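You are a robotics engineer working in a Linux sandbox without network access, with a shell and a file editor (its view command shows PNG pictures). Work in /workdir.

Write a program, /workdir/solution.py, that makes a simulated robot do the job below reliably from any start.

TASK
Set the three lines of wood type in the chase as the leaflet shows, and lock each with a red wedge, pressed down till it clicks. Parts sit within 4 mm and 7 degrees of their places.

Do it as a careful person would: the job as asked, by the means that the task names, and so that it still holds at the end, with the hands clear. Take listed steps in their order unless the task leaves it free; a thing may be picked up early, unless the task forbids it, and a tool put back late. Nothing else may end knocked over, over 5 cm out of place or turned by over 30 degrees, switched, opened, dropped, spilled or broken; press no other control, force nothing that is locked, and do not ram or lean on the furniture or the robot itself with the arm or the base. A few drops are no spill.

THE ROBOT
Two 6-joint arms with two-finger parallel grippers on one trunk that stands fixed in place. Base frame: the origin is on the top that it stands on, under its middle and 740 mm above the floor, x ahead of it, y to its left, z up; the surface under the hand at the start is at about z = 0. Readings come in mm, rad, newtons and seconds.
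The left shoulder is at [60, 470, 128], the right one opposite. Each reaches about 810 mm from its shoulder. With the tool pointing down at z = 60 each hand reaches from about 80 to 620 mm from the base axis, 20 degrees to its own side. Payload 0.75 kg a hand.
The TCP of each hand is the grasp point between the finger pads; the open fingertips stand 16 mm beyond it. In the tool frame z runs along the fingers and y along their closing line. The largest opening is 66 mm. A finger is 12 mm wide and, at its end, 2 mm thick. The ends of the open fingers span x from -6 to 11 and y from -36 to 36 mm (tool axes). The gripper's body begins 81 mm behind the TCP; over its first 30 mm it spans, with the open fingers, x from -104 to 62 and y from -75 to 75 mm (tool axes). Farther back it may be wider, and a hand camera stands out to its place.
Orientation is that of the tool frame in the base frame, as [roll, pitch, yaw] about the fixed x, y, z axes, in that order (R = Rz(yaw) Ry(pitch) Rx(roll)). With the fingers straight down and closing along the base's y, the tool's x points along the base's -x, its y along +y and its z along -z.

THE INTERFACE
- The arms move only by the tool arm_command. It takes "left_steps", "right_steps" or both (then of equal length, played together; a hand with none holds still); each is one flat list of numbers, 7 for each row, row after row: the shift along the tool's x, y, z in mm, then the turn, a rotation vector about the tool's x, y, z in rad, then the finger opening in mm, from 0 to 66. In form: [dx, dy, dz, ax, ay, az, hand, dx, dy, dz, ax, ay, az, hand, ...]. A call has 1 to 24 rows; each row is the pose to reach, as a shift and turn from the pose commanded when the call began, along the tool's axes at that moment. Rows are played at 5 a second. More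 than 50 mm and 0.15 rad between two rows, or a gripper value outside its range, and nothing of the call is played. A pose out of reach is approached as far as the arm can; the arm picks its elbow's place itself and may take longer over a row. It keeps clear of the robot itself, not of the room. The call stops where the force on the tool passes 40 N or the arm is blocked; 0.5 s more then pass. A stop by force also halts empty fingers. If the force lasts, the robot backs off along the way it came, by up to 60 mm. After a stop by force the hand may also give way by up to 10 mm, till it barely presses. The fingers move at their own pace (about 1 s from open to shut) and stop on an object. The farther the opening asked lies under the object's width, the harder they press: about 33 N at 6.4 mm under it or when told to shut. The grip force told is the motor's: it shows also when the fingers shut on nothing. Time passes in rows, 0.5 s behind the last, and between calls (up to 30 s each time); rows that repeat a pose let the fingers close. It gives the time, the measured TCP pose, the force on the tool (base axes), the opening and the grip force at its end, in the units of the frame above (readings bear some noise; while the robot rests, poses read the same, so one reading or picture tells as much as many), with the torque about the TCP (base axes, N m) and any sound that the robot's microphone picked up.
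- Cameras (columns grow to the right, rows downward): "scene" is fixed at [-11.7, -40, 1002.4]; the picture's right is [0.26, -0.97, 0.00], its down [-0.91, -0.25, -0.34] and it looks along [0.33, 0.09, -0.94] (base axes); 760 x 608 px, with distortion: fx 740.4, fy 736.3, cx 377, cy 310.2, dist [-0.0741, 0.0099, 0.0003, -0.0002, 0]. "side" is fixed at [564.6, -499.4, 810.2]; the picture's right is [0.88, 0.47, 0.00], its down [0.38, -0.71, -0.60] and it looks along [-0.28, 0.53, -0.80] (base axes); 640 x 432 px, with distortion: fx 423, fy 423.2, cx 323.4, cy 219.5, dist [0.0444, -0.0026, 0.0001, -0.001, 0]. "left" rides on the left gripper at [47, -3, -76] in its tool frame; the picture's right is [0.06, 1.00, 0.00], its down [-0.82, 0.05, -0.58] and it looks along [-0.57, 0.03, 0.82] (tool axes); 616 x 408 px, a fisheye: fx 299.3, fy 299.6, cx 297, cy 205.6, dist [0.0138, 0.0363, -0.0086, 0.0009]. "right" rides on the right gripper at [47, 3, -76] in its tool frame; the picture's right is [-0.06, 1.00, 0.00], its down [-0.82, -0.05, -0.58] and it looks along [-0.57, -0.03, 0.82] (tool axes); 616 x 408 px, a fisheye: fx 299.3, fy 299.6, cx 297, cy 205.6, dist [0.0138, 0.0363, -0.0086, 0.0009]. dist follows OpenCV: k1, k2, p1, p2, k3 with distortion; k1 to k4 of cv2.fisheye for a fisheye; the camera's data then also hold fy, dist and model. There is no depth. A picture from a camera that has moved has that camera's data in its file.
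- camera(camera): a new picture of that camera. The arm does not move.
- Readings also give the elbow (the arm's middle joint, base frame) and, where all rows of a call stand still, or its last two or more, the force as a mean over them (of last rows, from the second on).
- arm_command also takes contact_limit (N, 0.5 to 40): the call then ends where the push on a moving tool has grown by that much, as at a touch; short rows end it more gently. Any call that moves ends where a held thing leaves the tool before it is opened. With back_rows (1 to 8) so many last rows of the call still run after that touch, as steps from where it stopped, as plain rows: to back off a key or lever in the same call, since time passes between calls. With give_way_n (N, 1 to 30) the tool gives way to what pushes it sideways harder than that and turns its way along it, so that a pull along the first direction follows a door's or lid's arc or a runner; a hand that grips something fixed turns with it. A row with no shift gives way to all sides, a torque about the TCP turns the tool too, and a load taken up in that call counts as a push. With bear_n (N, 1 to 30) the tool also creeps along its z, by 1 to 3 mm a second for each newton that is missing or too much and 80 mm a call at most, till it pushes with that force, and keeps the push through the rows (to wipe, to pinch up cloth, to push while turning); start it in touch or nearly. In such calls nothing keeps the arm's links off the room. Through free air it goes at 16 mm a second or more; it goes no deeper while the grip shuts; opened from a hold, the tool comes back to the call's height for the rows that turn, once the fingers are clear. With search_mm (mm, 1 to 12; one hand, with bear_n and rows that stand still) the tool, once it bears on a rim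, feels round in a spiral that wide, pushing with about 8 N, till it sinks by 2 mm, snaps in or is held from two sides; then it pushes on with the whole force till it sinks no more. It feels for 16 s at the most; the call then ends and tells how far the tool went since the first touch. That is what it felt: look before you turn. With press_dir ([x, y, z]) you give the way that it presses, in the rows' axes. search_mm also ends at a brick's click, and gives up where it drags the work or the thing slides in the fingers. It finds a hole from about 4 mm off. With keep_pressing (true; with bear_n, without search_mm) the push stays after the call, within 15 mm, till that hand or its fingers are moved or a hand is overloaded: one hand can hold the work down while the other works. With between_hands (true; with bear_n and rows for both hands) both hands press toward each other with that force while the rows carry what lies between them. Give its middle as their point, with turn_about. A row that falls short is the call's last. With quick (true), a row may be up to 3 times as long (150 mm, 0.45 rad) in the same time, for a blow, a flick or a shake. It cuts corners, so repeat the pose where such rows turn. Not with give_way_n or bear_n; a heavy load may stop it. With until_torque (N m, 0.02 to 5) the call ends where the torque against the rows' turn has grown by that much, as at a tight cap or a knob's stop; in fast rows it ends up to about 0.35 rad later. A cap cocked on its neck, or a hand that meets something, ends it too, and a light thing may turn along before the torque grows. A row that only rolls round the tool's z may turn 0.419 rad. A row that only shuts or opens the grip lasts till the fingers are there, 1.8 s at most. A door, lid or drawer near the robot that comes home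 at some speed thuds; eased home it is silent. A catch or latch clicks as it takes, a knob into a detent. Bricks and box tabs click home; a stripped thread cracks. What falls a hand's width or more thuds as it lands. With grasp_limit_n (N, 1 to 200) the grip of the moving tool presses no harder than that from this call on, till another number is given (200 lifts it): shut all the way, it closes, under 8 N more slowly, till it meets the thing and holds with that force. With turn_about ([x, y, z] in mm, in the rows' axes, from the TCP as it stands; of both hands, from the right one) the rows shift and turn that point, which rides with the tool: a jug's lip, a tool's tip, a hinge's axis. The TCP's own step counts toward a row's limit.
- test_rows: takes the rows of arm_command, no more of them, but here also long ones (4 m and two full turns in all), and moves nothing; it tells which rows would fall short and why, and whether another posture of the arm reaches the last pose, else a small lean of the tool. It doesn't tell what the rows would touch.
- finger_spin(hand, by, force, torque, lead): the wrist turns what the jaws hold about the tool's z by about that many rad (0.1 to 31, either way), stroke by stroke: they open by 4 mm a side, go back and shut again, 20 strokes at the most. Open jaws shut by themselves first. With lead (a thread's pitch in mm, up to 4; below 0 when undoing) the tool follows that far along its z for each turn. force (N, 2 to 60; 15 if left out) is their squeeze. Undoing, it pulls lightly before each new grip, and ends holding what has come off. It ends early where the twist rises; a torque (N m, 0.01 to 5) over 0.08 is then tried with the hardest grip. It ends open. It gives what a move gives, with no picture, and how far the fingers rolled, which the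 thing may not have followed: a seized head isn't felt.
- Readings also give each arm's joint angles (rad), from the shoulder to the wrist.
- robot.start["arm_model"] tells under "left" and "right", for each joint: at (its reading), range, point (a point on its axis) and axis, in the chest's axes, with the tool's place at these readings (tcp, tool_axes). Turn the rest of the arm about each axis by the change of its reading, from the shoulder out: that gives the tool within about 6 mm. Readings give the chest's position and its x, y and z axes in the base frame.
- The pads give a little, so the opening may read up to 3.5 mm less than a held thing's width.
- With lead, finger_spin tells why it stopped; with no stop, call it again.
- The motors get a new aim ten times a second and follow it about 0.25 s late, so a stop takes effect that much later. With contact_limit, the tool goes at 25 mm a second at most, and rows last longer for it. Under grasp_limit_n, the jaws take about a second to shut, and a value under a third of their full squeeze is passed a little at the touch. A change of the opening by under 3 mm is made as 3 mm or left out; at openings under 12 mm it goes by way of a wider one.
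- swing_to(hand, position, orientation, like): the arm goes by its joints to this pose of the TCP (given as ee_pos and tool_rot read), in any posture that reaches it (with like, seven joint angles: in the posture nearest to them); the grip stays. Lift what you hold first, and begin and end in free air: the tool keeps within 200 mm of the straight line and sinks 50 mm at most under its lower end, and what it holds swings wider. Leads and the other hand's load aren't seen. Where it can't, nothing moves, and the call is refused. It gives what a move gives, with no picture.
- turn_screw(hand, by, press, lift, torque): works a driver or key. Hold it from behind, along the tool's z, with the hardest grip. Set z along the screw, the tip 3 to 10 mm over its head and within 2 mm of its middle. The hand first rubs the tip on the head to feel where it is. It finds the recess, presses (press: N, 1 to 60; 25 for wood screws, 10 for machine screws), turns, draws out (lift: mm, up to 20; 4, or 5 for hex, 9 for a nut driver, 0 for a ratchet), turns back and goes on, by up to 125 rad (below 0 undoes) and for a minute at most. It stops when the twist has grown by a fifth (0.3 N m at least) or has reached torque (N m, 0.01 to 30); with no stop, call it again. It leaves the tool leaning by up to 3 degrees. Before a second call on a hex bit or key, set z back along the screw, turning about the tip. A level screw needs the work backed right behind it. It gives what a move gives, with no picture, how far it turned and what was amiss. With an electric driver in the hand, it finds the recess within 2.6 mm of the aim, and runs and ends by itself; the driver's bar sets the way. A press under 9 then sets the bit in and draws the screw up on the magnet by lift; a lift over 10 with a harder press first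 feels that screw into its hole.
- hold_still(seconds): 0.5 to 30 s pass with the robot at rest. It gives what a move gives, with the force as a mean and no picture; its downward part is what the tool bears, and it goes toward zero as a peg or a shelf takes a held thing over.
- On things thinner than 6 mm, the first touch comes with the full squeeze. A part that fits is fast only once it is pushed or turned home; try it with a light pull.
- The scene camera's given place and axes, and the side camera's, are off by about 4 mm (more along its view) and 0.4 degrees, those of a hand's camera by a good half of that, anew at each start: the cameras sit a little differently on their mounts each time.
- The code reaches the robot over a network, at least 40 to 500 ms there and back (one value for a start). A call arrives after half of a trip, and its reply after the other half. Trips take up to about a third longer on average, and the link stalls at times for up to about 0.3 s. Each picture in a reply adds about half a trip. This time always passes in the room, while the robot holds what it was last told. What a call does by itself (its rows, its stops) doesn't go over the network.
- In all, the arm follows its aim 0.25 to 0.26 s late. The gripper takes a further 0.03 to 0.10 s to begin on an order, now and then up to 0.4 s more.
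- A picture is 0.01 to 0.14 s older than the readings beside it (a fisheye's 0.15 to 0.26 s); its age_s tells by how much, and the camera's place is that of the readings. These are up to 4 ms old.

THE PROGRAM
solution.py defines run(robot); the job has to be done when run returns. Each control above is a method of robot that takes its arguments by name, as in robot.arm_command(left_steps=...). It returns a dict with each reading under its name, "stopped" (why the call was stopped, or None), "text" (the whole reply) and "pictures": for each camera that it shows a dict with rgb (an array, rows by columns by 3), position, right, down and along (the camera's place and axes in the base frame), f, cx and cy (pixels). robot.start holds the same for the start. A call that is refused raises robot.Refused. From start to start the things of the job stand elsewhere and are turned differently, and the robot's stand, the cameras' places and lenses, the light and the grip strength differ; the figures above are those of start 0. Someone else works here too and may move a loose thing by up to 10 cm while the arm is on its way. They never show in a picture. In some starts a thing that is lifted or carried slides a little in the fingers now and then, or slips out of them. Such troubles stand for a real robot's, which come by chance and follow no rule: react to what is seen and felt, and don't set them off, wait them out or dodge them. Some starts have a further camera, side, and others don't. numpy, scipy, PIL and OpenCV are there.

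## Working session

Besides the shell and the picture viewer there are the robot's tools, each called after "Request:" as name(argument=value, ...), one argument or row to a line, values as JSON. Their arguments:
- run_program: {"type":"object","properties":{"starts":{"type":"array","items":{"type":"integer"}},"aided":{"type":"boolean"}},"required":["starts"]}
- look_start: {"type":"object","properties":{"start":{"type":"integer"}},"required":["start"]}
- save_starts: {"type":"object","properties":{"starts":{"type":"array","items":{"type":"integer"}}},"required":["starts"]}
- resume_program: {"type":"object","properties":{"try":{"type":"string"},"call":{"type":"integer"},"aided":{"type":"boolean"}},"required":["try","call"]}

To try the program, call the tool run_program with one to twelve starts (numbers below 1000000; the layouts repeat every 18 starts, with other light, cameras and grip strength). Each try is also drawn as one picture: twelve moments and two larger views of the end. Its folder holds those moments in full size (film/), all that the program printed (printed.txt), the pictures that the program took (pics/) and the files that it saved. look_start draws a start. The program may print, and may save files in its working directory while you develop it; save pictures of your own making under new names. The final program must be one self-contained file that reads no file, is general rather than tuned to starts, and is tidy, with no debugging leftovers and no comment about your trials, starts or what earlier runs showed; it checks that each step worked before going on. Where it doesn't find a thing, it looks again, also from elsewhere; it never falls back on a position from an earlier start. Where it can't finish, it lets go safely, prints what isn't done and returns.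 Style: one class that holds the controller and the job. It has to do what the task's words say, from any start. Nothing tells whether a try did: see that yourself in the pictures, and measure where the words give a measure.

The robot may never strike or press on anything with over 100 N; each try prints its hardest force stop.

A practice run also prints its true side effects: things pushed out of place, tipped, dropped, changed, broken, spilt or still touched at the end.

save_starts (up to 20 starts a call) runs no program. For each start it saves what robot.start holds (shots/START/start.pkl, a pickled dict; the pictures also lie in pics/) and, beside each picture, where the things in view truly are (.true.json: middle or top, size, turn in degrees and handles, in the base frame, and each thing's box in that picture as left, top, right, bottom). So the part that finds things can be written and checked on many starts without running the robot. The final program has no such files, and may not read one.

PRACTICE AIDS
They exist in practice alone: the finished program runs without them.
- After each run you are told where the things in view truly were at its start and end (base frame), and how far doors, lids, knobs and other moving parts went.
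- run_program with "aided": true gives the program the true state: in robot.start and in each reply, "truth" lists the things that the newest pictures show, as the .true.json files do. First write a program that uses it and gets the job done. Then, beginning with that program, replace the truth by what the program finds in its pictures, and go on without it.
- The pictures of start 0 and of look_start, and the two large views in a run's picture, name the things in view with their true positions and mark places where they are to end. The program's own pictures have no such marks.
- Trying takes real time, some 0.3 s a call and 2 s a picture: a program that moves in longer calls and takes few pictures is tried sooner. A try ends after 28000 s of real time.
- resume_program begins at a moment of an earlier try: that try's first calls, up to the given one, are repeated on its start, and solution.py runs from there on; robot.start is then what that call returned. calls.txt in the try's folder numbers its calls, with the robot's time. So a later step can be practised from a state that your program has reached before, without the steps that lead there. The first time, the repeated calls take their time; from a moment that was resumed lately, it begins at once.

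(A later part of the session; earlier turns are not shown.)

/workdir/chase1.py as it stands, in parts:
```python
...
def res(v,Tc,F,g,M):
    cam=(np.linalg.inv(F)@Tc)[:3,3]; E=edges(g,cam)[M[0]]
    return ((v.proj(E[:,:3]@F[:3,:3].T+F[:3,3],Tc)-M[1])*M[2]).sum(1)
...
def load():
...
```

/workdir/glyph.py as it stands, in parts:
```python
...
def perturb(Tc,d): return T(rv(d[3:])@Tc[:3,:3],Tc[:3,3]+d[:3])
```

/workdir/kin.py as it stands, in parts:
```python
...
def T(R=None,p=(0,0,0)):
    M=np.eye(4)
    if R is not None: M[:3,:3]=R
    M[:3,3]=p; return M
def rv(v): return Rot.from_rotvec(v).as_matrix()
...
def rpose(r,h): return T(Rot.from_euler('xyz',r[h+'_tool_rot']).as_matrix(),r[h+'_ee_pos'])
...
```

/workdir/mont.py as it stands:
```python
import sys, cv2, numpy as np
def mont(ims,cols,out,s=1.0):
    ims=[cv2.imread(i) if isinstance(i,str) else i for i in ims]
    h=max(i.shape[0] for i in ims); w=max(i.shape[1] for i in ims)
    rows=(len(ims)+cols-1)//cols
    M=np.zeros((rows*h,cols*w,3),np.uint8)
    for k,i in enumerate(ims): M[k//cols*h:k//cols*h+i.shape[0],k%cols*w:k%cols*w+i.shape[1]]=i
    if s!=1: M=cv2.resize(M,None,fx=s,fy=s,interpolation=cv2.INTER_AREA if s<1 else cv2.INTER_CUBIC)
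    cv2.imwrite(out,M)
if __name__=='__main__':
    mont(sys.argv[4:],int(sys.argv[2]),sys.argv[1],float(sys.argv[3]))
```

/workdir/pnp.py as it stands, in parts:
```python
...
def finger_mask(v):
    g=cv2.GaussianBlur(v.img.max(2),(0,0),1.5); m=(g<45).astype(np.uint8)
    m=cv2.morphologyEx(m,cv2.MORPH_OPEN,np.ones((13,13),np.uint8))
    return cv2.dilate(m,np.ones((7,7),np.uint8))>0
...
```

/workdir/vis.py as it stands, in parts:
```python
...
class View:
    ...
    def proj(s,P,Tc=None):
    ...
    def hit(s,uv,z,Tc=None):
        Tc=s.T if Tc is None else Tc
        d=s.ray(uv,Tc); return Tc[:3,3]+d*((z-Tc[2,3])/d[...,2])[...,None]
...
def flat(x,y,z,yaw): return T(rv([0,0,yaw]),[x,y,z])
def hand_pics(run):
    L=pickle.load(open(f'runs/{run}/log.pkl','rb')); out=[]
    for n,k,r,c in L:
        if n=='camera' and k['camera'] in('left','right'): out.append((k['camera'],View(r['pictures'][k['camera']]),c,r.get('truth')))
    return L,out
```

View /workdir/tmp/a.png

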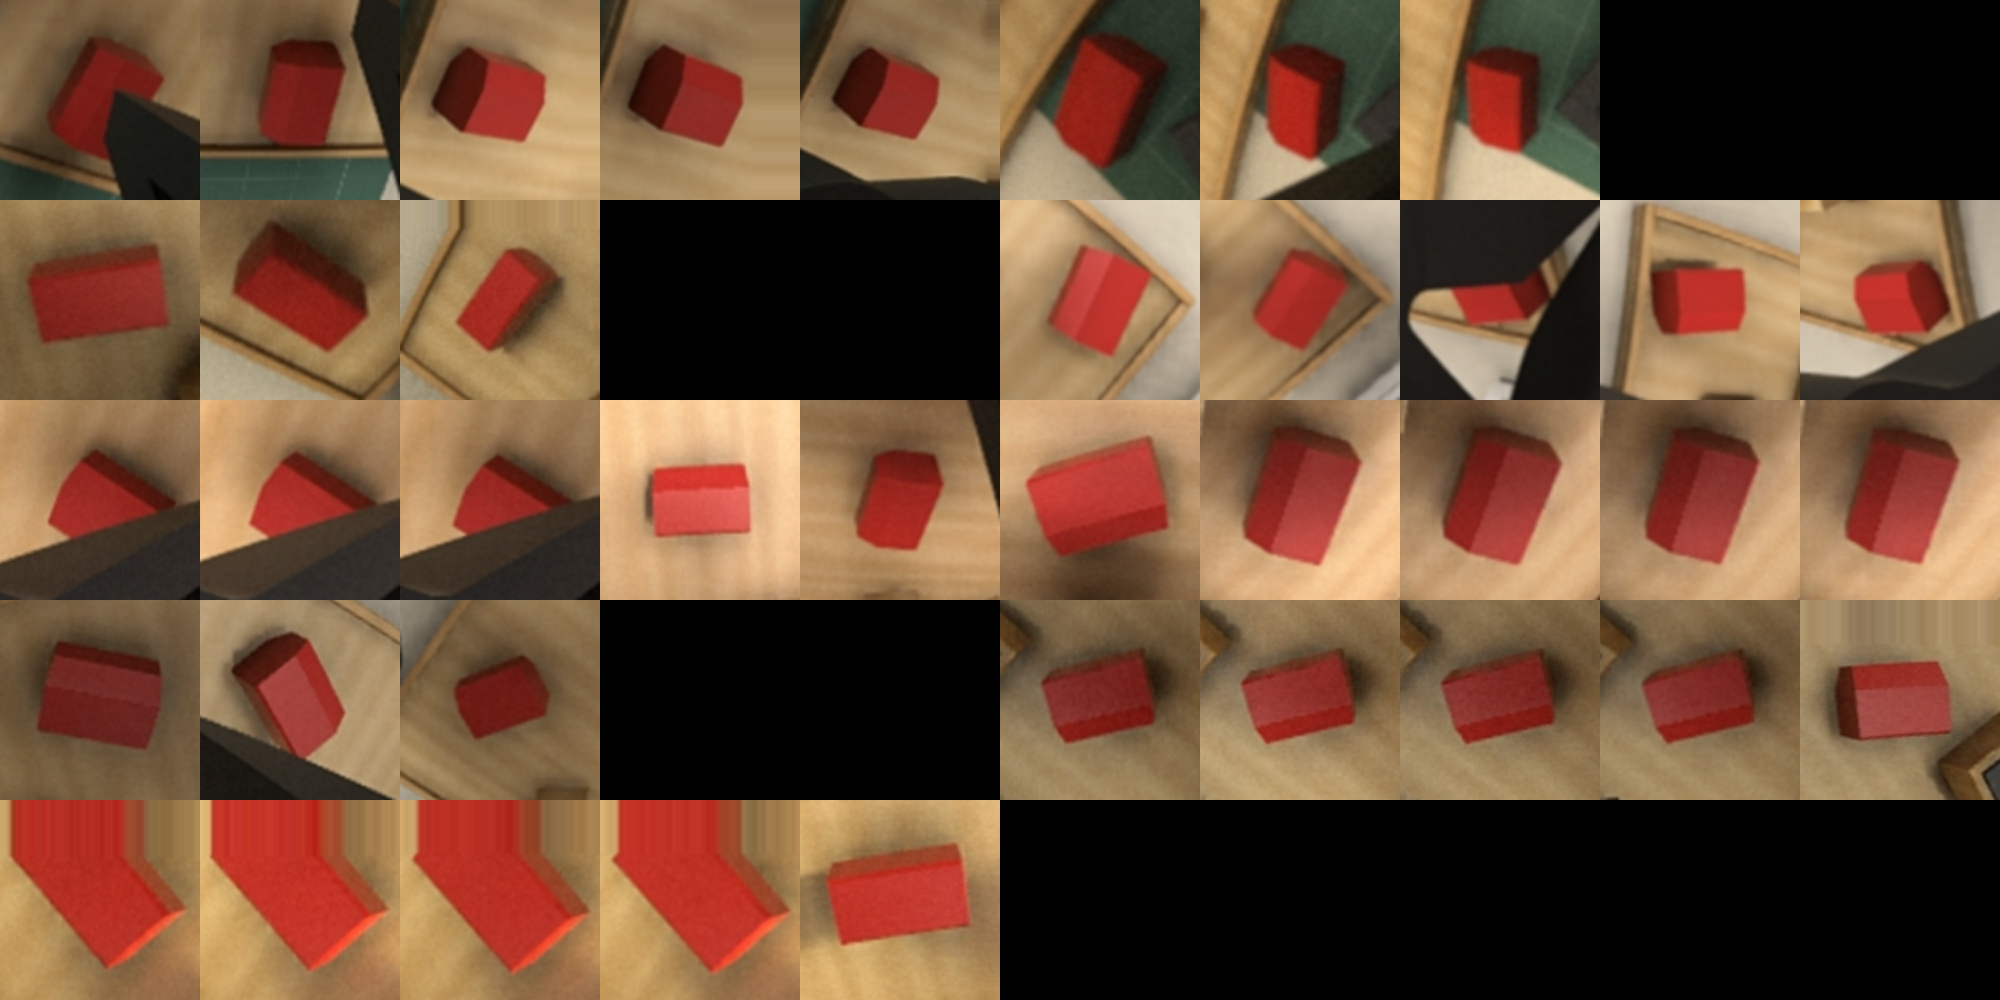

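```bash
cd /workdir; cat > w1.py <<'E'
from chase1 import *
from scipy.spatial import ConvexHull
np.set_printoptions(precision=2,suppress=True,linewidth=200)
groups=pickle.load(open('tmp/wedges.pkl','rb'))
def outline(v,c):
    R,G,B=v.img.transpose(2,0,1); f=(R-2*G+B)/(R+G+B+20); f=cv2.GaussianBlur(f,(0,0),.7)
    n,lab=cv2.connectedComponents((f>.16).astype(np.uint8)); m=(lab==lab[int(c[1]),int(c[0])]).astype(np.uint8)
    C=max(cv2.findContours(m,cv2.RETR_EXTERNAL,cv2.CHAIN_APPROX_NONE)[0],key=len)[:,0].astype(float)
    fm=finger_mask(v); ok=(C.min(1)>2)&(C[:,0]<v.w-3)
    return C,cv2.contourArea(C.astype(np.float32))/cv2.contourArea(cv2.convexHull(C.astype(np.float32))),ok.all()
def verts(g):
    t,l,h,tip,th=g
    return np.array([[s*x,y,z] for s in(-1,1) for y in(-l/2,l/2) for x,z in((t/2,h/2),(t/2,-h/2+th),(tip/2,-h/2))])
def wpose(p,mode,g):
    if mode=='up': return flat(p[0],p[1],p[3]+g[2]/2,p[2])
    if mode=='down': return flat(p[0],p[1],p[3]+g[2]/2,p[2])@T(rv([0,np.pi,0]))
    return flat(p[0],p[1],p[3]+g[0]/2,p[2])@T(rv([0,np.pi/2,0]))
def sd(v,F,g,C):
    u=v.proj(verts(g)@F[:3,:3].T+F[:3,3]); e=ConvexHull(u).equations
    return (C@e[:,:2].T+e[:,2]).max(1)+.5
g=np.array([16,30,22,9,8.]); FIT=[]
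for G in groups:
    obs=[]
    for d in G:
        v=View(d[6]); v.T=d[7]; C,conv,ok=outline(v,d[5])
        if conv>.93 and ok and len(C)<400: obs.append((v,C[::3]))
    if len(obs)<2: continue
    out=[]
    for mode in('up','lie','down'):
        best=None
        for yaw in np.arange(0,6.28,.52):
            r=least_squares(lambda p:np.r_[np.concatenate([sd(v,wpose(p,mode,g),g,C) for v,C in obs]),(p[3]-5)/2],np.r_[G[0][3][:2],yaw,6],loss='soft_l1',x_scale=[1,1,.05,1],max_nfev=15)
            if best is None or r.cost<best.cost: best=r
        out.append((best.cost/len(best.fun),mode,best.x))
    print(G[0][0],len(obs),[('%.2f'%c,m,x[3].round(1)) for c,m,x in out]); c,m,x=min(out,key=lambda o:o[0])
    if c<.6: FIT.append((obs,m,x))
def f(x):
    g=x[:5]; o=5; res=[]
    for obs,m,_ in FIT:
        p=x[o:o+4]; o+=4; res.append([(p[3]-(6 if _[3]>3 else 0))*5])
        for v,C in obs: res.append(sd(v,wpose(p,m,g),g,C+x[o:o+2])); res.append(x[o:o+2]); o+=2
    return np.concatenate(res)
x0=np.concatenate([g]+[np.r_[x,np.zeros(2*len(o))] for o,m,x in FIT])
r=least_squares(f,x0,loss='soft_l1',f_scale=.5,max_nfev=20,x_scale='jac'); print(r.x[:5],np.std(r.fun))
E
time python3 w1.py
```

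```text
004_start1 6 [('1.68', 'up', np.float64(0.1)), ('0.60', 'lie', np.float64(5.1)), ('1.72', 'down', np.float64(4.9))]
004_start2 2 [('0.99', 'up', np.float64(1.2)), ('0.43', 'lie', np.float64(6.2)), ('0.92', 'down', np.float64(6.4))]
004_start2 2 [('1.53', 'up', np.float64(1.9)), ('0.28', 'lie', np.float64(6.6)), ('1.60', 'down', np.float64(6.5))]
005_start0 3 [('0.93', 'up', np.float64(-8.0)), ('0.60', 'lie', np.float64(-8.5)), ('0.95', 'down', np.float64(-5.3))]
005_start0 3 [('0.99', 'up', np.float64(4.8)), ('2.92', 'lie', np.float64(7.1)), ('1.41', 'down', np.float64(11.9))]
005_start3 4 [('1.52', 'up', np.float64(0.6)), ('0.44', 'lie', np.float64(5.5)), ('1.65', 'down', np.float64(4.9))]
005_start3 5 [('2.61', 'up', np.float64(0.1)), ('2.48', 'lie', np.float64(5.3)), ('2.82', 'down', np.float64(4.1))]
005_start3 5 [('1.97', 'up', np.float64(1.8)), ('0.61', 'lie', np.float64(5.9)), ('2.33', 'down', np.float64(8.6))]
005_start4 3 [('1.19', 'up', np.float64(1.3)), ('0.66', 'lie', np.float64(5.8)), ('1.18', 'down', np.float64(7.3))]
005_start9 5 [('1.45', 'up', np.float64(4.5)), ('0.55', 'lie', np.float64(3.9)), ('1.76', 'down', np.float64(9.7))]
005_start9 5 [('0.76', 'up', np.float64(5.7)), ('2.82', 'lie', np.float64(10.2)), ('1.18', 'down', np.float64(11.7))]
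[15.71 29.42 20.6   8.08  6.54] 0.6348482947119571
real	0m10.230s
user	0m11.157s
sys	0m0.248s
```

```bash
cd /workdir; cat > f0.py <<'E'
from chase1 import *
ims=[]
for run in ['005_start0','005_start3','005_start9']:
    L,P=hand_pics(run)
    for h in('right','left'):
        ps=[p for p in P if p[0]==h][:4]
        print(run,h,[p[2][h+'_gripper_width'] for p in ps], (np.linalg.inv(rpose(ps[0][2],h))@ps[0][1].T0).round(3)[:3].tolist())
        v=ps[2][1]; ims.append(cv2.resize(v.rgb[110:240,190:400,::-1],None,fx=3,fy=3,interpolation=cv2.INTER_CUBIC))
mont(ims,3,'tmp/a.png')
p=L[0][2]['pictures']['left']; print({k:v for k,v in p.items() if k!='rgb'})
print({k:v for k,v in L[5][2].items() if k not in('pictures','truth')})
E
python3 f0.py
```

```text
005_start0 right [66.0, 45.0, 30.1, 9.9] [[-0.059, -0.817, -0.574, 46.336], [0.998, -0.049, -0.034, 3.407], [-0.0, -0.575, 0.818, -75.438]]
005_start0 left [66.0, 45.0, 30.1, 9.9] [[0.059, -0.817, -0.574, 46.071], [0.998, 0.048, 0.033, -2.145], [0.001, -0.575, 0.818, -75.431]]
005_start3 right [66.1, 45.1, 30.1, 10.1] [[-0.059, -0.815, -0.576, 47.404], [0.998, -0.049, -0.034, 3.275], [-0.001, -0.577, 0.817, -75.675]]
005_start3 left [66.1, 45.1, 30.1, 10.1] [[0.062, -0.816, -0.575, 47.38], [0.998, 0.051, 0.035, -1.956], [0.001, -0.576, 0.818, -75.641]]
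005_start9 right [66.0, 45.0, 29.9, 9.9] [[-0.06, -0.816, -0.575, 47.228], [0.998, -0.048, -0.035, 2.331], [0.001, -0.576, 0.818, -75.724]]
005_start9 left [66.0, 45.0, 29.9, 9.9] [[0.058, -0.817, -0.574, 47.677], [0.998, 0.048, 0.033, -3.699], [0.0, -0.575, 0.818, -75.498]]
{'position': array([330.9, 175.8, 290.3]), 'right': array([-0.0579,  0.9983,  0.0074]), 'down': array([0.8213, 0.0434, 0.5689]), 'along': array([ 0.5676,  0.039 , -0.8223]), 'f': 299.3, 'cx': 297.0, 'cy': 205.6, 'fy': 299.6, 'dist': array([ 0.0138,  0.0363, -0.0086,  0.0009]), 'model': 'fisheye', 'age_s': 0.205}
{'stopped': None, 'text': "time: 10.3\nleft_ee_pos: [199.9, 429.5, 248.8]\nleft_tool_rot: [-3.131, 0.007, -3.14]\nleft_ft_force: [2.3, -1.4, 0.6]\nleft_mean force: [2.7, -1.31, 1.34]\nleft_ft_torque: [0.01, -0.06, 0.01]\nleft_gripper_width: 66.0\nleft_grip_force: 0.1\nleft_joint angles: [0.271, -0.712, 0.0, 2.1, 0.009, 1.745, 0.274]\nleft_elbow: [-86.2, 509.9, 393.9]\nright_ee_pos: [479.5, -331.7, 230.7]\nright_tool_rot: [3.129, 0.001, 3.139]\nright_ft_force: [-6.9, -2.7, -3.7]\nright_mean force: [-7.3, -2.66, -3.73]\nright_ft_torque: [0.0, -0.14, -0.01]\nright_gripper_width: 66.0\nright_grip_force: 0.0\nright_joint angles: [0.314, 0.288, 0.0, 1.176, 0.01, 1.674, 0.316]\nright_elbow: [194.9, -426.1, 399.0]\nright joints allow a turn about the tool's z of: [2.618, -3.316]\nchest position: [-0.0, -0.1, 128.1]\nchest axes: [[1.0, 0.0, 0.0], [0.0, 1.0, 0.0], [0.0, 0.0, 1.0]]", 'time': 10.3, 'left_ee_pos': [199.9, 429.5, 248.8], 'left_tool_rot': [-3.131, 0.007, -3.14], 'left_ft_force': [2.3, -1.4, 0.6], 'left_mean force': [2.7, -1.31, 1.34], 'left_ft_torque': [0.01, -0.06, 0.01], 'left_gripper_width': 66.0, 'left_grip_force': 0.1, 'left_joint angles': [0.271, -0.712, 0.0, 2.1, 0.009, 1.745, 0.274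], 'left_elbow': [-86.2, 509.9, 393.9], 'right_ee_pos': [479.5, -331.7, 230.7], 'right_tool_rot': [3.129, 0.001, 3.139], 'right_ft_force': [-6.9, -2.7, -3.7], 'right_mean force': [-7.3, -2.66, -3.73], 'right_ft_torque': [0.0, -0.14, -0.01], 'right_gripper_width': 66.0, 'right_grip_force': 0.0, 'right_joint angles': [0.314, 0.288, 0.0, 1.176, 0.01, 1.674, 0.316], 'right_elbow': [194.9, -426.1, 399.0], "right joints allow a turn about the tool's z of": [2.618, -3.316], 'chest position': [-0.0, -0.1, 128.1], 'chest axes': [[1.0, 0.0, 0.0], [0.0, 1.0, 0.0], [0.0, 0.0, 1.0]]}
```

View /workdir/tmp/a.png

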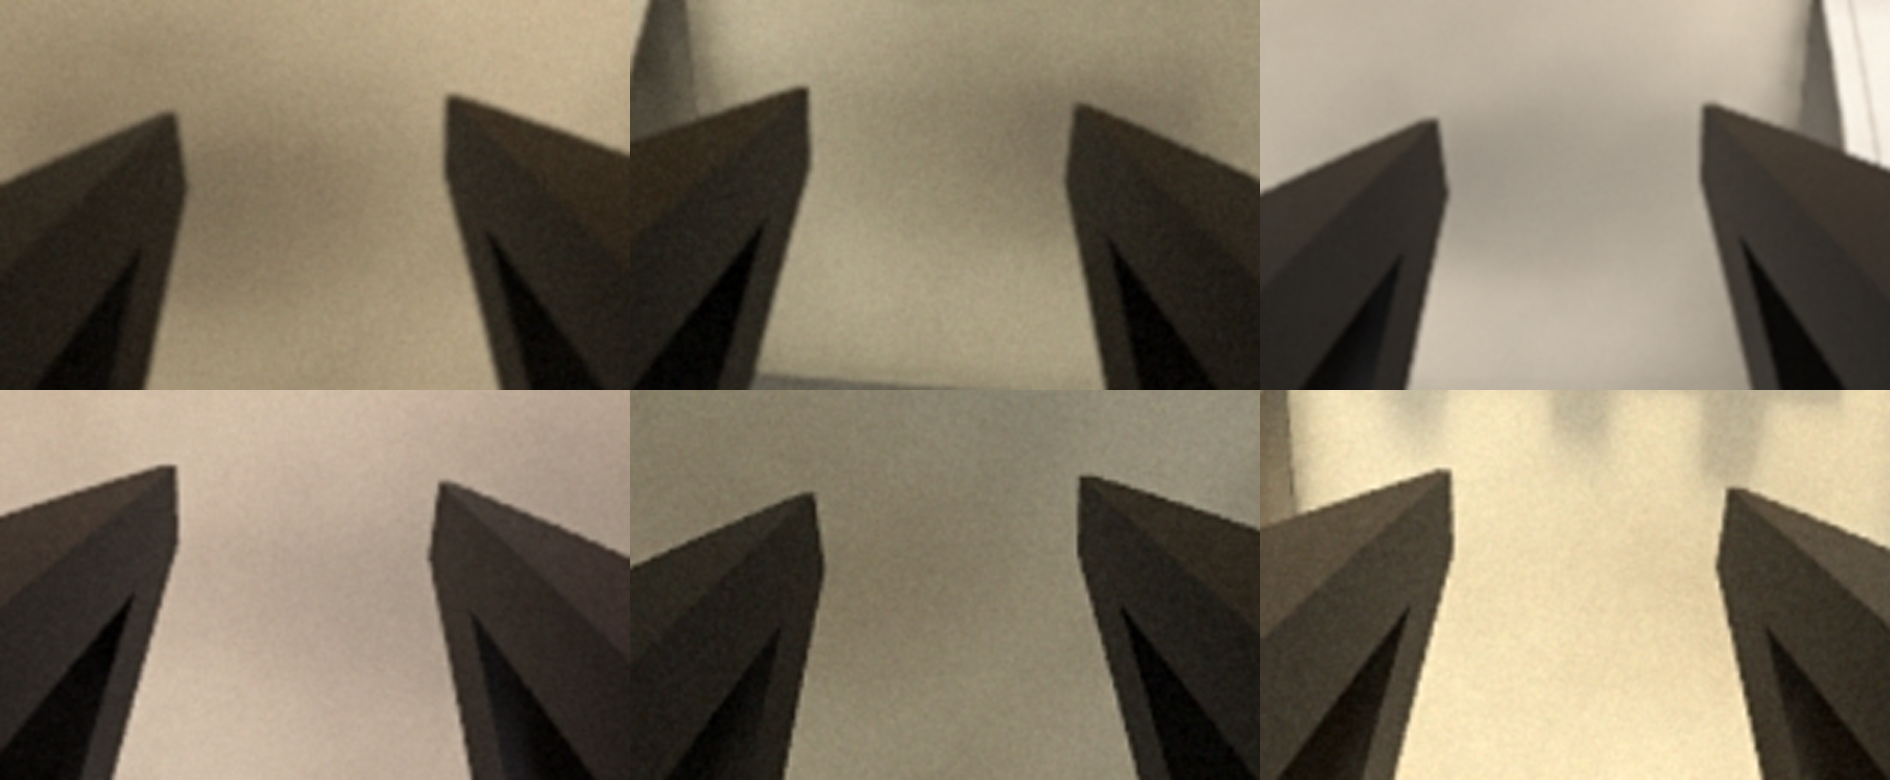

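```bash
cd /workdir; cat > f1.py <<'E'
from chase1 import *
np.set_printoptions(precision=2,suppress=True,linewidth=200)
def fedges(g,w):
    x0,x1,dy,xi,yi,yo,xu,yu=g; out=[]
    for s in(-1,1):
        A=np.array([x0,w/2+dy,16]);B=np.array([x1,w/2+dy,16]);C=np.array([xi,w/2+yi,-20]);D=np.array([x0,w/2+yo,16]);E=np.array([xu,w/2+yu,-4]); inside=np.array([3,w/2+6,4])
        for a,b,ts in((A,B,np.linspace(.25,.75,3)),(B,C,np.linspace(.1,1,8)),(D,E,np.linspace(.12,1,8))):
            for t in ts: out.append(np.r_[(a+(b-a)*t)*[1,s,1],(b-a)*[1,s,1]/np.linalg.norm(b-a),inside*[1,s,1]])
    return np.array(out)
def fmatch(v,Tc,g,w,reach):
    E=fedges(g,w); u=v.proj(E[:,:3],Tc); t=v.proj(E[:,:3]+E[:,3:6],Tc)-u; t/=np.linalg.norm(t,axis=1)[:,None]; n=t[:,::-1]*[1,-1]; n*=np.sign(((u-v.proj(E[:,6:],Tc))*n).sum(1))[:,None]
    s=np.arange(-reach-2,reach+2.1,.5); uv=u[:,None,None]+s[None,None,:,None]*n[:,None,None]+np.arange(-2,3)[None,:,None,None]*t[:,None,None]
    pr=cv2.remap(v.img,uv.reshape(len(u),-1,2).astype(np.float32),None,cv2.INTER_LINEAR).reshape(len(u),5,-1,3).mean((1,3)); gr=gaussian_filter1d(pr,1.5,axis=1,order=1)*2
    j=gr[:,4:-4].argmax(1)+4; i=np.arange(len(u)); a,b,c=gr[i,j-1],gr[i,j],gr[i,j+1]
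    ok=(b>=a)&(b>=c)&(b>6); off=s[j]+.25*(a-c)/np.minimum(a-2*b+c,-1e-6)
    return np.where(ok)[0],(u+off[:,None]*n)[ok],n[ok]
D=[]
for run in ['005_start0','005_start3','005_start4','005_start9']:
    L,P=hand_pics(run)
    for h in('right','left'):
        ps=[p for p in P if p[0]==h][:4]
        D.append((np.linalg.inv(rpose(ps[0][2],h))@ps[0][1].T0,[(p[1],p[2][h+'_gripper_width']) for p in ps]))
for s in range(18):
    S=pickle.load(open(f'shots/{s}/start.pkl','rb'))
    for h in('right','left'):
        v=View(S['pictures'][h]); D.append((np.linalg.inv(rpose(S,h))@v.T0,[(v,S[h+'_gripper_width'])]))
g=np.array([-2.5,6.5,0,16,0,1,-6,12.]); X=np.zeros((len(D),6)); SG=np.array([2,2,2,.005,.005,.005])
for reach in(12,8,4,3):
    M=[[fmatch(v,perturb(m,x),g,w,reach) for v,w in vs] for (m,vs),x in zip(D,X)]
    def one(g,k,x):
        m,vs=D[k]; Tc=perturb(m,x)
        return np.concatenate([((v.proj(fedges(g,w)[mm[0],:3],Tc)-mm[1])*mm[2]).sum(1)/.4 for (v,w),mm in zip(vs,M[k])]+[x/SG])
    sp=np.zeros((0,8+X.size))
    for k in range(len(D)):
        b=np.zeros((len(one(g,k,X[k])),8+X.size)); b[:,:8]=1; b[:,8+6*k:14+6*k]=1; sp=np.vstack([sp,b])
    r=least_squares(lambda x:np.concatenate([one(x[:8],k,x[8+6*k:14+6*k]) for k in range(len(D))]),np.r_[g,X.ravel()],jac_sparsity=sp,loss='cauchy',f_scale=reach/2,x_scale='jac',max_nfev=12)
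    g=r.x[:8]; X=r.x[8:].reshape(-1,6); print(g,np.median(abs(r.fun))*.4)
print((X*[1,1,1,57,57,57])[:8]); print((X*[1,1,1,57,57,57]).mean(0),(X*[1,1,1,57,57,57]).std(0))
print(np.array([perturb(m,x)[:3,3] for (m,_),x in zip(D,X)])[::2].std(0),np.array([m[:3,3] for (m,_),x in zip(D,X)])[::2].std(0))
E
time python3 f1.py
```

```text
[-2.69  6.72  0.01 16.18  0.03  0.76 -6.2  11.73] 3.7258761501232884
[-4.16  7.03 -0.07 17.26 -0.46 -1.19 -7.38 10.06] 0.7239437603567684
[-4.28  6.67 -0.08 17.68 -0.48 -1.29 -7.7   9.56] 0.44879442467773967
[-4.28  6.67 -0.08 17.68 -0.48 -1.29 -7.7   9.56] 0.40347321331500585
[[-1.07  0.14  0.2  -0.04 -0.17 -0.04]
 [-0.72  0.27 -1.18 -0.33 -0.4  -0.26]
 [-0.52  0.34 -1.04 -0.12 -0.08 -0.21]
 [-0.6   0.32 -3.   -0.46 -0.32 -0.22]
 [-0.03  0.74 -1.58 -0.57 -0.18 -0.39]
 [-0.84  0.29  0.5  -0.41 -0.26 -0.21]
 [-0.54  0.4  -1.67 -0.22 -0.17 -0.16]
 [-0.41  0.24  1.79 -0.2  -0.06 -0.18]]
[-1.82 -0.06 -0.8  -0.13 -0.15 -0.07] [5.58 1.18 3.52 0.34 0.33 0.19]
[7.3  0.76 1.63] [0.53 0.58 0.2 ]
real	0m19.204s
user	0m18.933s
sys	0m0.449s
```

```bash
cd /workdir; python3 - <<'E'
s=open('f1.py').read()
a=s.index("g=np.array([-2.5")
s=s[:a]+'''
g=np.array([-2.5,6.5,0,16,0,1,-6,12.]); X=np.zeros((len(D),6)); SG=np.array([2,2,2,.005,.005,.005])
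def one(g,k,x,M):
    m,vs=D[k]; Tc=perturb(m,x)
    return np.concatenate([((v.proj(fedges(g,w)[mm[0],:3],Tc)-mm[1])*mm[2]).sum(1)/.4 for (v,w),mm in zip(vs,M)]+[x/SG])
mt=lambda k,reach:[fmatch(v,perturb(D[k][0],X[k]),g,w,reach) for v,w in D[k][1]]
for reach in(20,8,4):
    M=[mt(k,reach) for k in range(8)]
    r=least_squares(lambda x:np.concatenate([one(x[:8],k,x[8+6*k:14+6*k],M[k]) for k in range(8)]),np.r_[g,X[:8].ravel()],loss='soft_l1',f_scale=2,x_scale='jac',max_nfev=12)
    g=r.x[:8]; X[:8]=r.x[8:].reshape(-1,6); print(g,np.median(abs(r.fun))*.4)
Q=[]
for k in range(8,len(D)):
    for reach in(20,8,4):
        M=mt(k,reach); r=least_squares(lambda x:one(g,k,x,M),X[k],loss='soft_l1',x_scale=XS); X[k]=r.x
    Q.append((len(r.fun),np.median(abs(r.fun))*.4))
print((X*[1,1,1,57,57,57])[:8]); print(np.c_[(X*[1,1,1,57,57,57])[8:],Q][::3]); print(np.median(X*[1,1,1,57,57,57],0),(X*[1,1,1,57,57,57]).std(0))
v,w=D[0][1][0]; im=v.rgb[...,::-1].copy(); im=cv2.resize(im,None,fx=2,fy=2)
for u in v.proj(fedges(g,w)[:,:3],perturb(D[0][0],X[0])): cv2.circle(im,tuple((u*2+.5).round().astype(int)),2,(0,255,0),-1)
cv2.imwrite('tmp/a.png',im)
'''
open('f1.py','w').write(s)
E
time python3 f1.py
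```

```text
[-4.2   8.31 -0.36 21.16 -3.87 -2.51 -3.87 -1.46] 1.8761896199377235
[-1.92  8.16  0.01 20.94 -1.71 -0.08 -6.66  1.39] 0.3278502731469064
[-1.93  8.36 -0.05 21.26 -1.92 -0.09 -8.93  1.9 ] 0.34016596542933875
[[ 0.55 -3.06 -0.05 -1.6   0.17 -0.91]
 [ 0.81  1.89 -1.54  0.48  0.05  0.1 ]
 [-0.11 -2.84 -2.29 -1.64  1.15 -1.03]
 [ 0.49  1.79 -2.86  0.23 -0.84  0.13]
 [ 0.19 -1.66 -2.07 -1.76  0.16 -0.85]
 [-1.37  2.41  0.16  0.53  0.08  0.46]
 [-0.14 -1.95 -1.7  -1.46 -0.05 -0.45]
 [-0.46  3.13  2.81  1.19 -1.71  0.66]]
[[ 2.02 -0.3   1.14 -0.22 -0.98 -0.07 44.    0.24]
 [ 0.19  1.    1.25  0.11 -1.46 -0.34 44.    0.11]
 [ 1.67  0.7  -1.18 -0.22 -0.42  0.04 44.    0.23]
 [-1.63 -0.63 -0.2  -0.02 -0.25 -1.52 44.    0.4 ]
 [ 3.41 -1.82 -3.99  0.04 -1.02  0.24 44.    0.15]
 [ 0.47 -0.83  0.17  0.23 -0.97 -0.39 44.    0.18]
 [ 1.51  0.95 -0.89 -0.28 -1.16  0.37 43.    0.13]
 [ 1.51 -1.23 -2.6   0.04 -1.09 -0.55 42.    0.15]
 [ 1.78  2.16 -0.94 -0.31 -0.96  0.09 43.    0.22]
 [ 1.71  0.27 -1.89 -0.   -1.77 -0.2  44.    0.09]
 [ 1.65  0.5  -1.47 -0.33 -1.52  0.45 44.    0.11]
 [-0.03 -0.1   4.39 -0.16 -1.05  0.03 44.    0.14]]
[ 0.75  0.13 -0.23 -0.01 -0.98 -0.  ] [1.51 2.82 2.16 0.74 0.87 1.47]
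real	0m29.819s
user	0m31.957s
sys	0m0.391s
```

View /workdir/tmp/a.png

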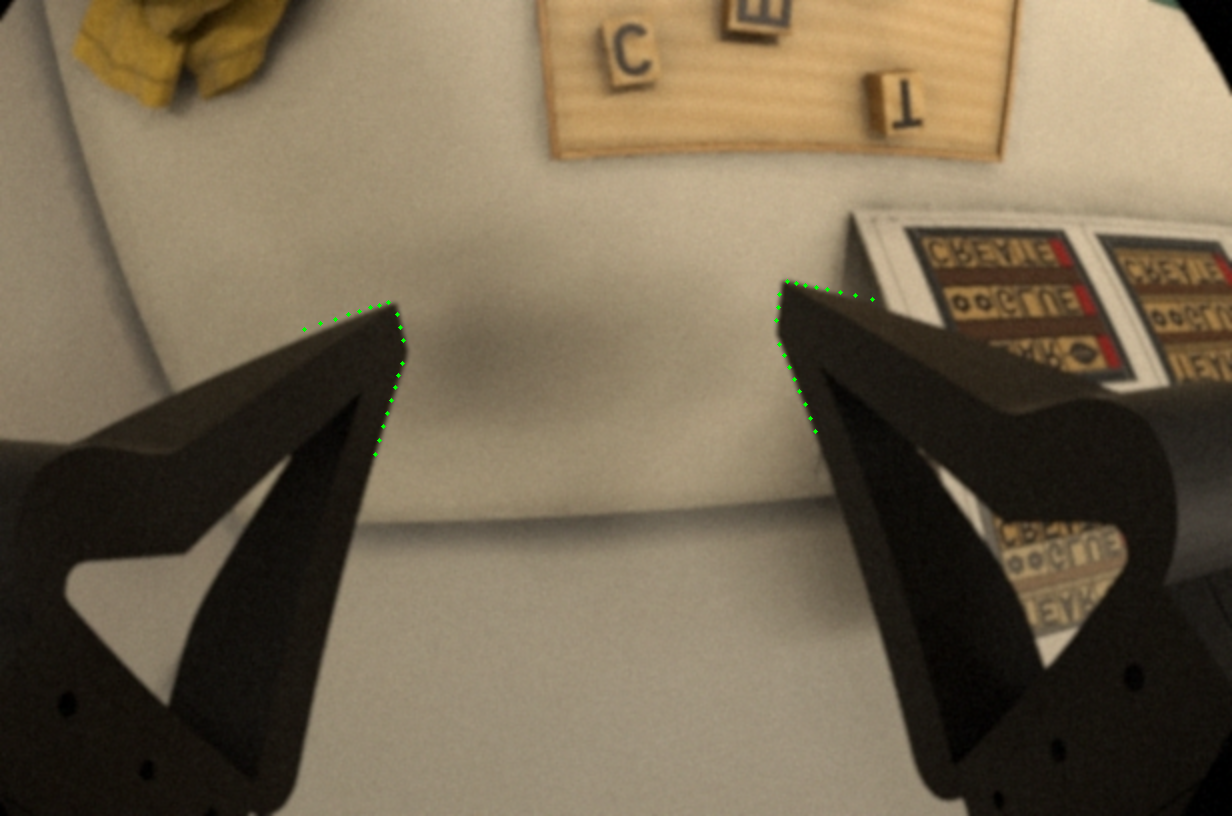

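```bash
cd /workdir; python3 - <<'E'
s=open('f1.py').read()
s=s.replace("""    return np.concatenate([((v.proj(fedges(g,w)[mm[0],:3],Tc)-mm[1])*mm[2]).sum(1)/.4 for (v,w),mm in zip(vs,M)]+[x/SG])""",
"""    o=[]
    for (v,w),mm in zip(vs,M):
        E=fedges(g,w)[mm[0]]; u=v.proj(E[:,:3],Tc); t=v.proj(E[:,:3]+E[:,3:6],Tc)-u; t/=np.linalg.norm(t,axis=1)[:,None]; d=u-mm[1]
        o.append((d[:,0]*t[:,1]-d[:,1]*t[:,0])/.4)
    return np.concatenate(o+[x/SG*2])""").replace("for reach in(20,8,4):\n    M=[mt","for reach in(20,10,5,3):\n    M=[mt").replace("max_nfev=12","max_nfev=10")
open('f1.py','w').write(s)
E
time python3 f1.py
```

```text
[-4.06  8.06 -0.12 19.28 -2.09 -1.1  -8.95  3.68] 1.5417871741703513
[ -3.11   7.05  -0.01  20.16  -1.87  -0.11 -10.3    1.94] 0.38481281796661165
[-1.84  8.4  -0.03 21.39 -1.86 -0.08 -9.06  1.94] 0.3604830829882869
[-1.84  8.38 -0.04 21.5  -1.87 -0.07 -9.05  1.94] 0.3624177760910232
[[ 0.73 -2.89 -0.12 -1.49  0.13 -0.92]
 [ 0.88  1.84 -1.62  0.41  0.08  0.17]
 [ 0.16 -2.59 -2.35 -1.47  1.05 -1.07]
 [-0.08  1.71 -3.14  0.2  -0.38  0.1 ]
 [ 0.55 -1.38 -2.08 -1.59 -0.   -0.86]
 [-1.27  2.27  0.12  0.42  0.08  0.49]
 [ 0.16 -1.79 -1.68 -1.33 -0.16 -0.51]
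 [-1.5   3.01  2.18  1.13 -0.85  0.64]]
[[ 2.19  0.03  1.32 -0.07 -1.06 -0.   44.    0.17]
 [ 0.56  0.92  1.48  0.06 -1.67 -0.35 44.    0.14]
 [ 1.91  0.9  -0.96 -0.11 -0.54  0.07 44.    0.21]
 [-1.52 -0.48 -0.09  0.02 -0.27 -1.44 44.    0.4 ]
 [ 3.79 -1.96 -3.72 -0.01 -1.23  0.2  44.    0.21]
 [ 0.78 -0.89  0.37  0.18 -1.13 -0.37 44.    0.18]
 [ 1.83  1.05 -0.66 -0.22 -1.33  0.38 43.    0.18]
 [ 0.64 -1.12 -2.98  0.07 -0.43 -0.5  42.    0.28]
 [ 1.97  2.4  -0.71 -0.18 -1.06  0.12 43.    0.17]
 [ 2.09  0.37 -1.63  0.03 -1.99 -0.16 44.    0.13]
 [ 1.94  0.64 -1.25 -0.25 -1.68  0.46 44.    0.15]
 [ 0.37  0.04  4.62 -0.1  -1.3   0.07 44.    0.14]]
[ 0.89  0.21 -0.09 -0.01 -1.02  0.01] [1.6  2.08 2.17 0.49 0.92 1.12]
real	0m32.046s
user	0m34.530s
sys	0m0.379s
```

View /workdir/tmp/a.png

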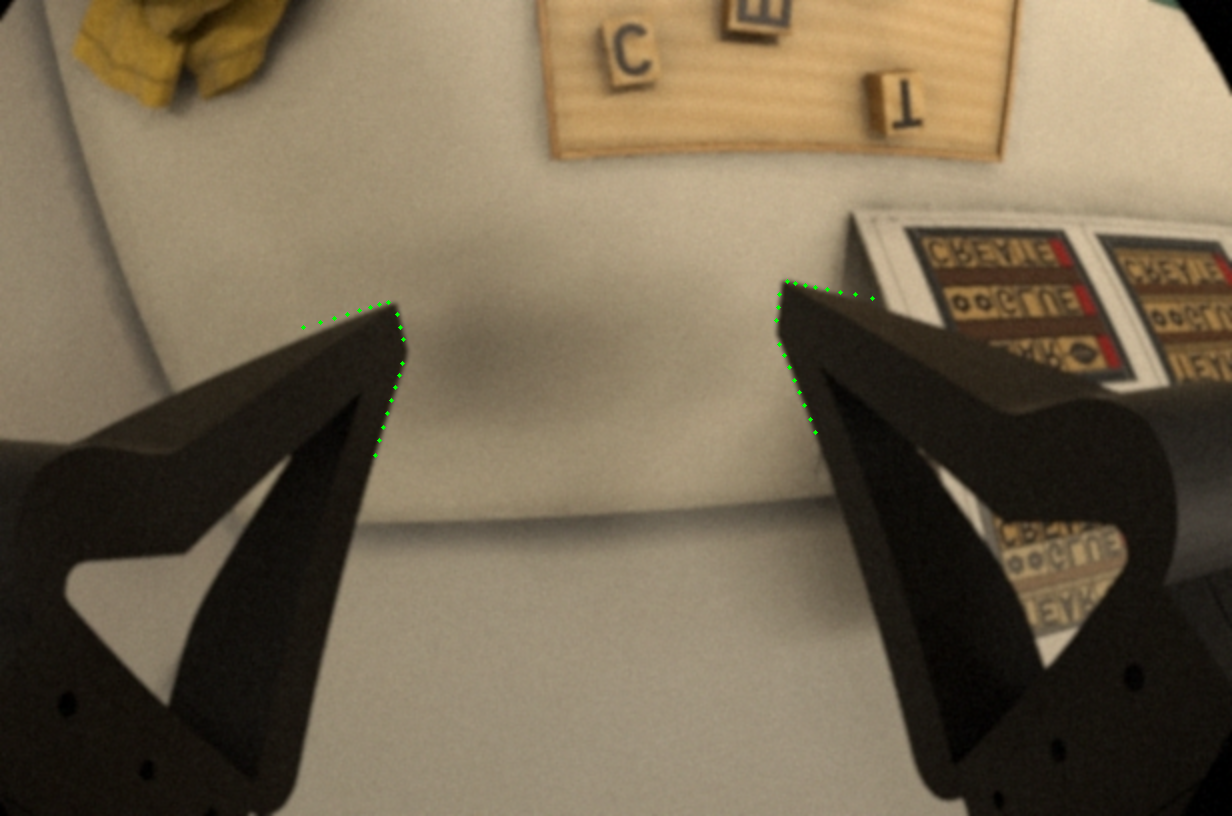

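```bash
cd /workdir; python3 - <<'E'
s=open('f1.py').read()
s=s.replace("g=np.array([-2.5,6.5,0,16,0,1,-6,12.])","""v,w=D[0][1][0]
for z in(16,6,-4,-14): print(z,v.hit(np.array([[150,171.],[445,162],[187,228],[408,217]]),z,D[0][0]).ravel())
p=v.hit(np.array([[150,171.]]),-4,D[0][0])[0]; p2=v.hit(np.array([[187,228.]]),-20,D[0][0])[0]
g=np.array([-2.5,6.5,0,p2[0],-p2[1]-33,1,p[0],-p[1]-33]); print(g)
a=0""").replace("for reach in(20,10,5,3)","for reach in(12,8,5,3)")
open('f1.py','w').write(s)
E
time python3 f1.py
```

```text
16 [  1.17 -54.18  16.    -1.58  54.95  16.   -26.41 -46.46  16.   -26.08  43.83  16.  ]
6 [  6.11 -47.88   6.     3.66  49.32   6.   -18.46 -41.01   6.   -18.16  39.41   6.  ]
-4 [ 11.05 -41.58  -4.     8.9   43.68  -4.   -10.5  -35.55  -4.   -10.24  34.99  -4.  ]
-14 [ 15.99 -35.28 -14.    14.14  38.04 -14.    -2.54 -30.1  -14.    -2.32  30.57 -14.  ]
[-2.5   6.5   0.    2.23 -6.17  1.   11.05  8.58]
[ 6.04 -0.53 -0.04 -6.43 -1.52 -9.68 11.73 10.28] 0.7141594933379851
[  7.42  -1.77  -0.1  -16.57   4.06   2.74  11.97  10.59] 0.15627039508432006
[  7.93  -1.91  -0.06 -15.16   3.64   1.81  11.87  10.71] 0.10930831343344663
[  7.96  -1.89  -0.05 -15.09   3.63   1.8   11.9   10.7 ] 0.10474577081801957
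[[ 0.71  0.54  0.12  0.09  0.11  0.1 ]
 [ 1.04  0.25 -1.45 -0.32 -0.04 -0.29]
 [ 1.6   1.21 -1.08  0.34  0.04 -0.08]
 [-0.68  0.53 -3.5  -0.33 -0.05 -0.23]
 [ 0.69  2.24 -1.59  0.04 -0.13  0.21]
 [-1.22  0.56  0.29 -0.34  0.02 -0.06]
 [-0.19  0.82 -1.76 -0.16  0.01  0.29]
 [-2.76  0.06  1.55 -0.29 -0.04 -0.21]]
[[ 0.62  0.3   0.3   0.14  0.   -0.06 44.    0.18]
 [-1.89  0.89 -0.06 -0.03 -0.05 -0.22 44.    0.05]
 [ 1.06  1.25 -1.49  0.19  0.01 -0.06 44.    0.09]
 [-2.4  -1.94 -1.14 -0.7   0.1  -1.71 43.    0.3 ]
 [ 1.79 -1.79 -5.    0.09  0.01  0.19 44.    0.13]
 [-0.97 -1.15 -0.7  -0.05 -0.02 -0.26 44.    0.1 ]
 [-0.2   1.14 -2.02 -0.04 -0.02  0.21 44.    0.05]
 [-0.16 -1.24 -3.7  -0.11 -0.02 -0.31 43.    0.13]
 [ 0.35  2.55 -1.94  0.1   0.01 -0.14 43.    0.06]
 [-0.92  0.1  -3.57 -0.23 -0.05  0.   44.    0.08]
 [-0.51  0.87 -2.94  0.02 -0.08  0.28 44.    0.1 ]
 [-1.47 -0.42  3.52 -0.38 -0.04  0.07 44.    0.1 ]]
[-0.44  0.41 -1.03 -0.05 -0.01 -0.02] [2.09 1.87 1.91 0.3  0.05 0.76]
real	0m28.586s
user	0m30.813s
sys	0m0.300s
```

```bash
cd /workdir
cat ident2.py; cat t3.py; python3 - <<'E'
import pickle,numpy as np
L=pickle.load(open('runs/005_start3/log.pkl','rb'))
print({k:(v if k not in('pictures','truth','text','arm_model') else '..') for k,v in L[0][2].items()})
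print(L[0][2]['arm_model']['left'])
print(L[0][2]['truth'][:2])
E
```

```text
from glyph import *
from scipy.optimize import least_squares
np.set_printoptions(precision=1,suppress=True,linewidth=200)
O=pickle.load(open('tmp/ident.pkl','rb'))
def grav(K,q):
    a=q[1]; b=q[1]+q[2]
    # rough gravity torques (N m) from horizontal lever arms
    A,Jc=K.fk(q,True); r1=306*np.sin(a+.197); r2=300*np.sin(b); r3=200*np.sin(b+q[4])*np.cos(q[3])
    t4=.6*r3*.5*9.81e-3; t2=t4+(1.2*r2*.5+1.0*r2)*9.81e-3; t1=t2+(2.7*r1)*9.81e-3
    return np.array([0,t1,t2,0,t4,0])
def model(K,r,x,use):
    q=r['q']+x[:6]+x[12:18]*grav(K,r['q'])*use[0]+x[18:24]*r['sgn']*use[1]+x[33:39]*(r['q']-[.7,.4,1.3,0,1.4,.7])*use[3]
    A=K.fk(q)@np.linalg.inv(K.fk(r['q']))@r['R']
    A=perturb(A,x[27:33]*use[2]*[1,1,1,0,0,0])@T(rv(x[30:33]*use[2]))
    return A@perturb(r['mount'],x[6:12])
SIG=np.r_[[.03,.03,.03,.05,.05,.05],[2.5]*3,[.005]*3,[.004]*6,[.005]*6,.3,.3,.005,[4]*3,[.03]*3,[.01]*6]
def resid(K,rows,x,use,raw=False):
    out=[]
    for r in rows:
        Tc=model(K,r,x,use)
        if r['near']: Tc=r['Fc']@flat(x[24],x[25],0,x[26])@np.linalg.inv(r['Fc'])@Tc
        A=Tc@np.linalg.inv(r['mount']); B=r['Tc']@np.linalg.inv(r['mount'])
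        d=np.r_[A[:3,3]-B[:3,3],rlog(A[:3,:3]@B[:3,:3].T)]
        out.append(d if raw else r['W']@d)
    return np.array(out)
for key,(am,cp,rows) in O.items():
    K=Kin({'arm_model':am,'chest position':cp},key[1])
    for r in rows: r['W']=np.linalg.inv(np.linalg.cholesky(np.linalg.inv(r['H'])+np.diag(np.array([.3,.3,.3,.002,.002,.002])**2)))
    s=''
    for use in[(0,0,0,0),(1,0,0,0),(0,1,0,0),(0,0,1,0),(0,0,0,1),(1,1,1,1)]:
        f=least_squares(lambda x:np.r_[resid(K,rows,x*SIG,use).ravel(),x],np.zeros(len(SIG)),loss='soft_l1'); x=f.x*SIG
        s+=' %5.1f'%(2*f.cost/len(rows))
    d=resid(K,[r for r in rows if r['near']] or rows,x,use,True)
    print(key,len(rows),s,'| rms',np.sqrt((d**2).mean(0))*[1,1,1,57,57,57]); print('     off',x[:6]*1e3,'mount',x[6:9],'grav',x[[13,14,16]]*1e3,'bl',x[18:24]*1e3,'tool',x[27:30],x[30:33]*1e3,'gain',x[33:39]*1e3)
from pnp import *
from mont import mont
O=pickle.load(open('tmp/ident.pkl','rb')); ims=[]
WS={'005_start0':[(438,210),(385,390),(346,-80)],'005_start3':[(297,118),(390,176),(458,-216)],'005_start4':[(250,-172),(425,212)]}
for run,W in WS.items():
    L=pickle.load(open(f'runs/{run}/log.pkl','rb'))
    for w in W:
        row=[]
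        for i,(n,k,r,c) in enumerate(L):
            if n!='camera' or k['camera'] not in('left','right'): continue
            h=k['camera']; R=rpose(c,h)
            if np.hypot(*(R[:2,3]-w))>48 or R[2,3]>95: continue
            v=View(r['pictures'][h]); rows=O[run,h][2]; e=np.median([x['e'] for x in rows],0)
            v.T=perturb(R,e)@np.linalg.inv(R)@v.T0
            z=np.r_[w,16]-v.T[:3,3]; z/=np.linalg.norm(z); x=np.cross(z,[0,0,1]); x/=np.linalg.norm(x)
            im=v.rect(T(np.c_[x,np.cross(x,z),-z],np.r_[w,16]),56,56,4)[...,::-1]; im=(255*(im/255)**.6).astype(np.uint8).copy()
            cv2.putText(im,'az%d el%d'%(np.degrees(np.arctan2(z[1],z[0])),np.degrees(np.arcsin(-z[2]))),(2,14),0,.5,(255,255,255)); row.append(im)
        ims+=(row+[np.zeros((224,224,3),np.uint8)]*4)[:4]
mont(ims,8,'tmp/a.png')
{'stopped': None, 'text': '..', 'time': 0.0, 'left_ee_pos': [349.1, 60.1, 212.1], 'left_tool_rot': [3.129, -0.008, 3.14], 'left_ft_force': [-0.3, 0.8, -0.8], 'left_ft_torque': [0.0, -0.04, 0.03], 'left_gripper_width': 66.1, 'left_grip_force': 0.1, 'left_joint angles': [0.956, 0.567, 0.0, 0.791, 0.0, 1.798, 0.955], 'left_elbow': [181.9, 296.8, 348.9], 'right_ee_pos': [363.0, -207.5, 214.4], 'right_tool_rot': [-3.133, -0.009, -3.14], 'right_ft_force': [0.4, -0.2, -0.5], 'right_ft_torque': [0.04, -0.02, 0.01], 'right_gripper_width': 66.1, 'right_grip_force': 0.0, 'right_joint angles': [0.714, 0.148, 0.0, 1.428, 0.0, 1.578, 0.71], 'right_elbow': [138.1, -402.0, 415.9], 'chest position': [0.1, -0.1, 128.1], 'chest axes': [[1.0, 0.0, 0.0], [0.0, 1.0, 0.0], [0.0, 0.0, 1.0]], 'truth': '..', 'pictures': '..', 'arm_model': '..'}
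{'at': [0.95661, 0.56793, 0.0, 0.79133, 0.00035, 1.79856, 0.95487], 'range': [[-3.05433, 3.05433], [-1.81514, 1.22173], [0.0, 0.0], [0.03491, 3.10669], [-3.05433, 3.05433], [-1.8326, 2.19911], [-3.05433, 3.05433]], 'point': [[60.0, 470.0, -48.0], [60.0, 470.0, 0.0], [60.0, 470.0, 0.0], [181.9, 297.1, 220.9], [294.6, 137.3, 262.9], [350.9, 57.4, 283.9], [349.9, 58.7, 179.2]], 'axis': [[0.0, 0.0, -1.0], [0.8173, 0.5763, 0.0], [0.0, 0.0, 0.0], [0.8173, 0.5763, 0.0], [-0.5634, 0.7991, -0.2099], [0.8173, 0.5762, -0.0003], [0.0096, -0.0131, 0.9999]], 'slides': [False, False, False, False, False, False, False], 'tcp': [349.1, 60.0, 84.2], 'tool_axes': [[-1.0, 0.001, 0.0089], [0.0011, 0.9999, 0.013], [-0.0088, 0.0131, -0.9999]]}
[{'name': 'type chase', 'centre': [393.0, -68.0, 7.0], 'size': [174.0, 154.0, 14.0], 'yaw': -86.0, 'tilt': 0, 'foot_top_z': [0.0, 14.0]}, {'name': 'letter t block', 'centre': [434.0, -298.0, 18.0], 'size': [22.0, 30.0, 23.0], 'yaw': -97.0, 'tilt': 0, 'foot_top_z': [6.0, 29.0]}]
```

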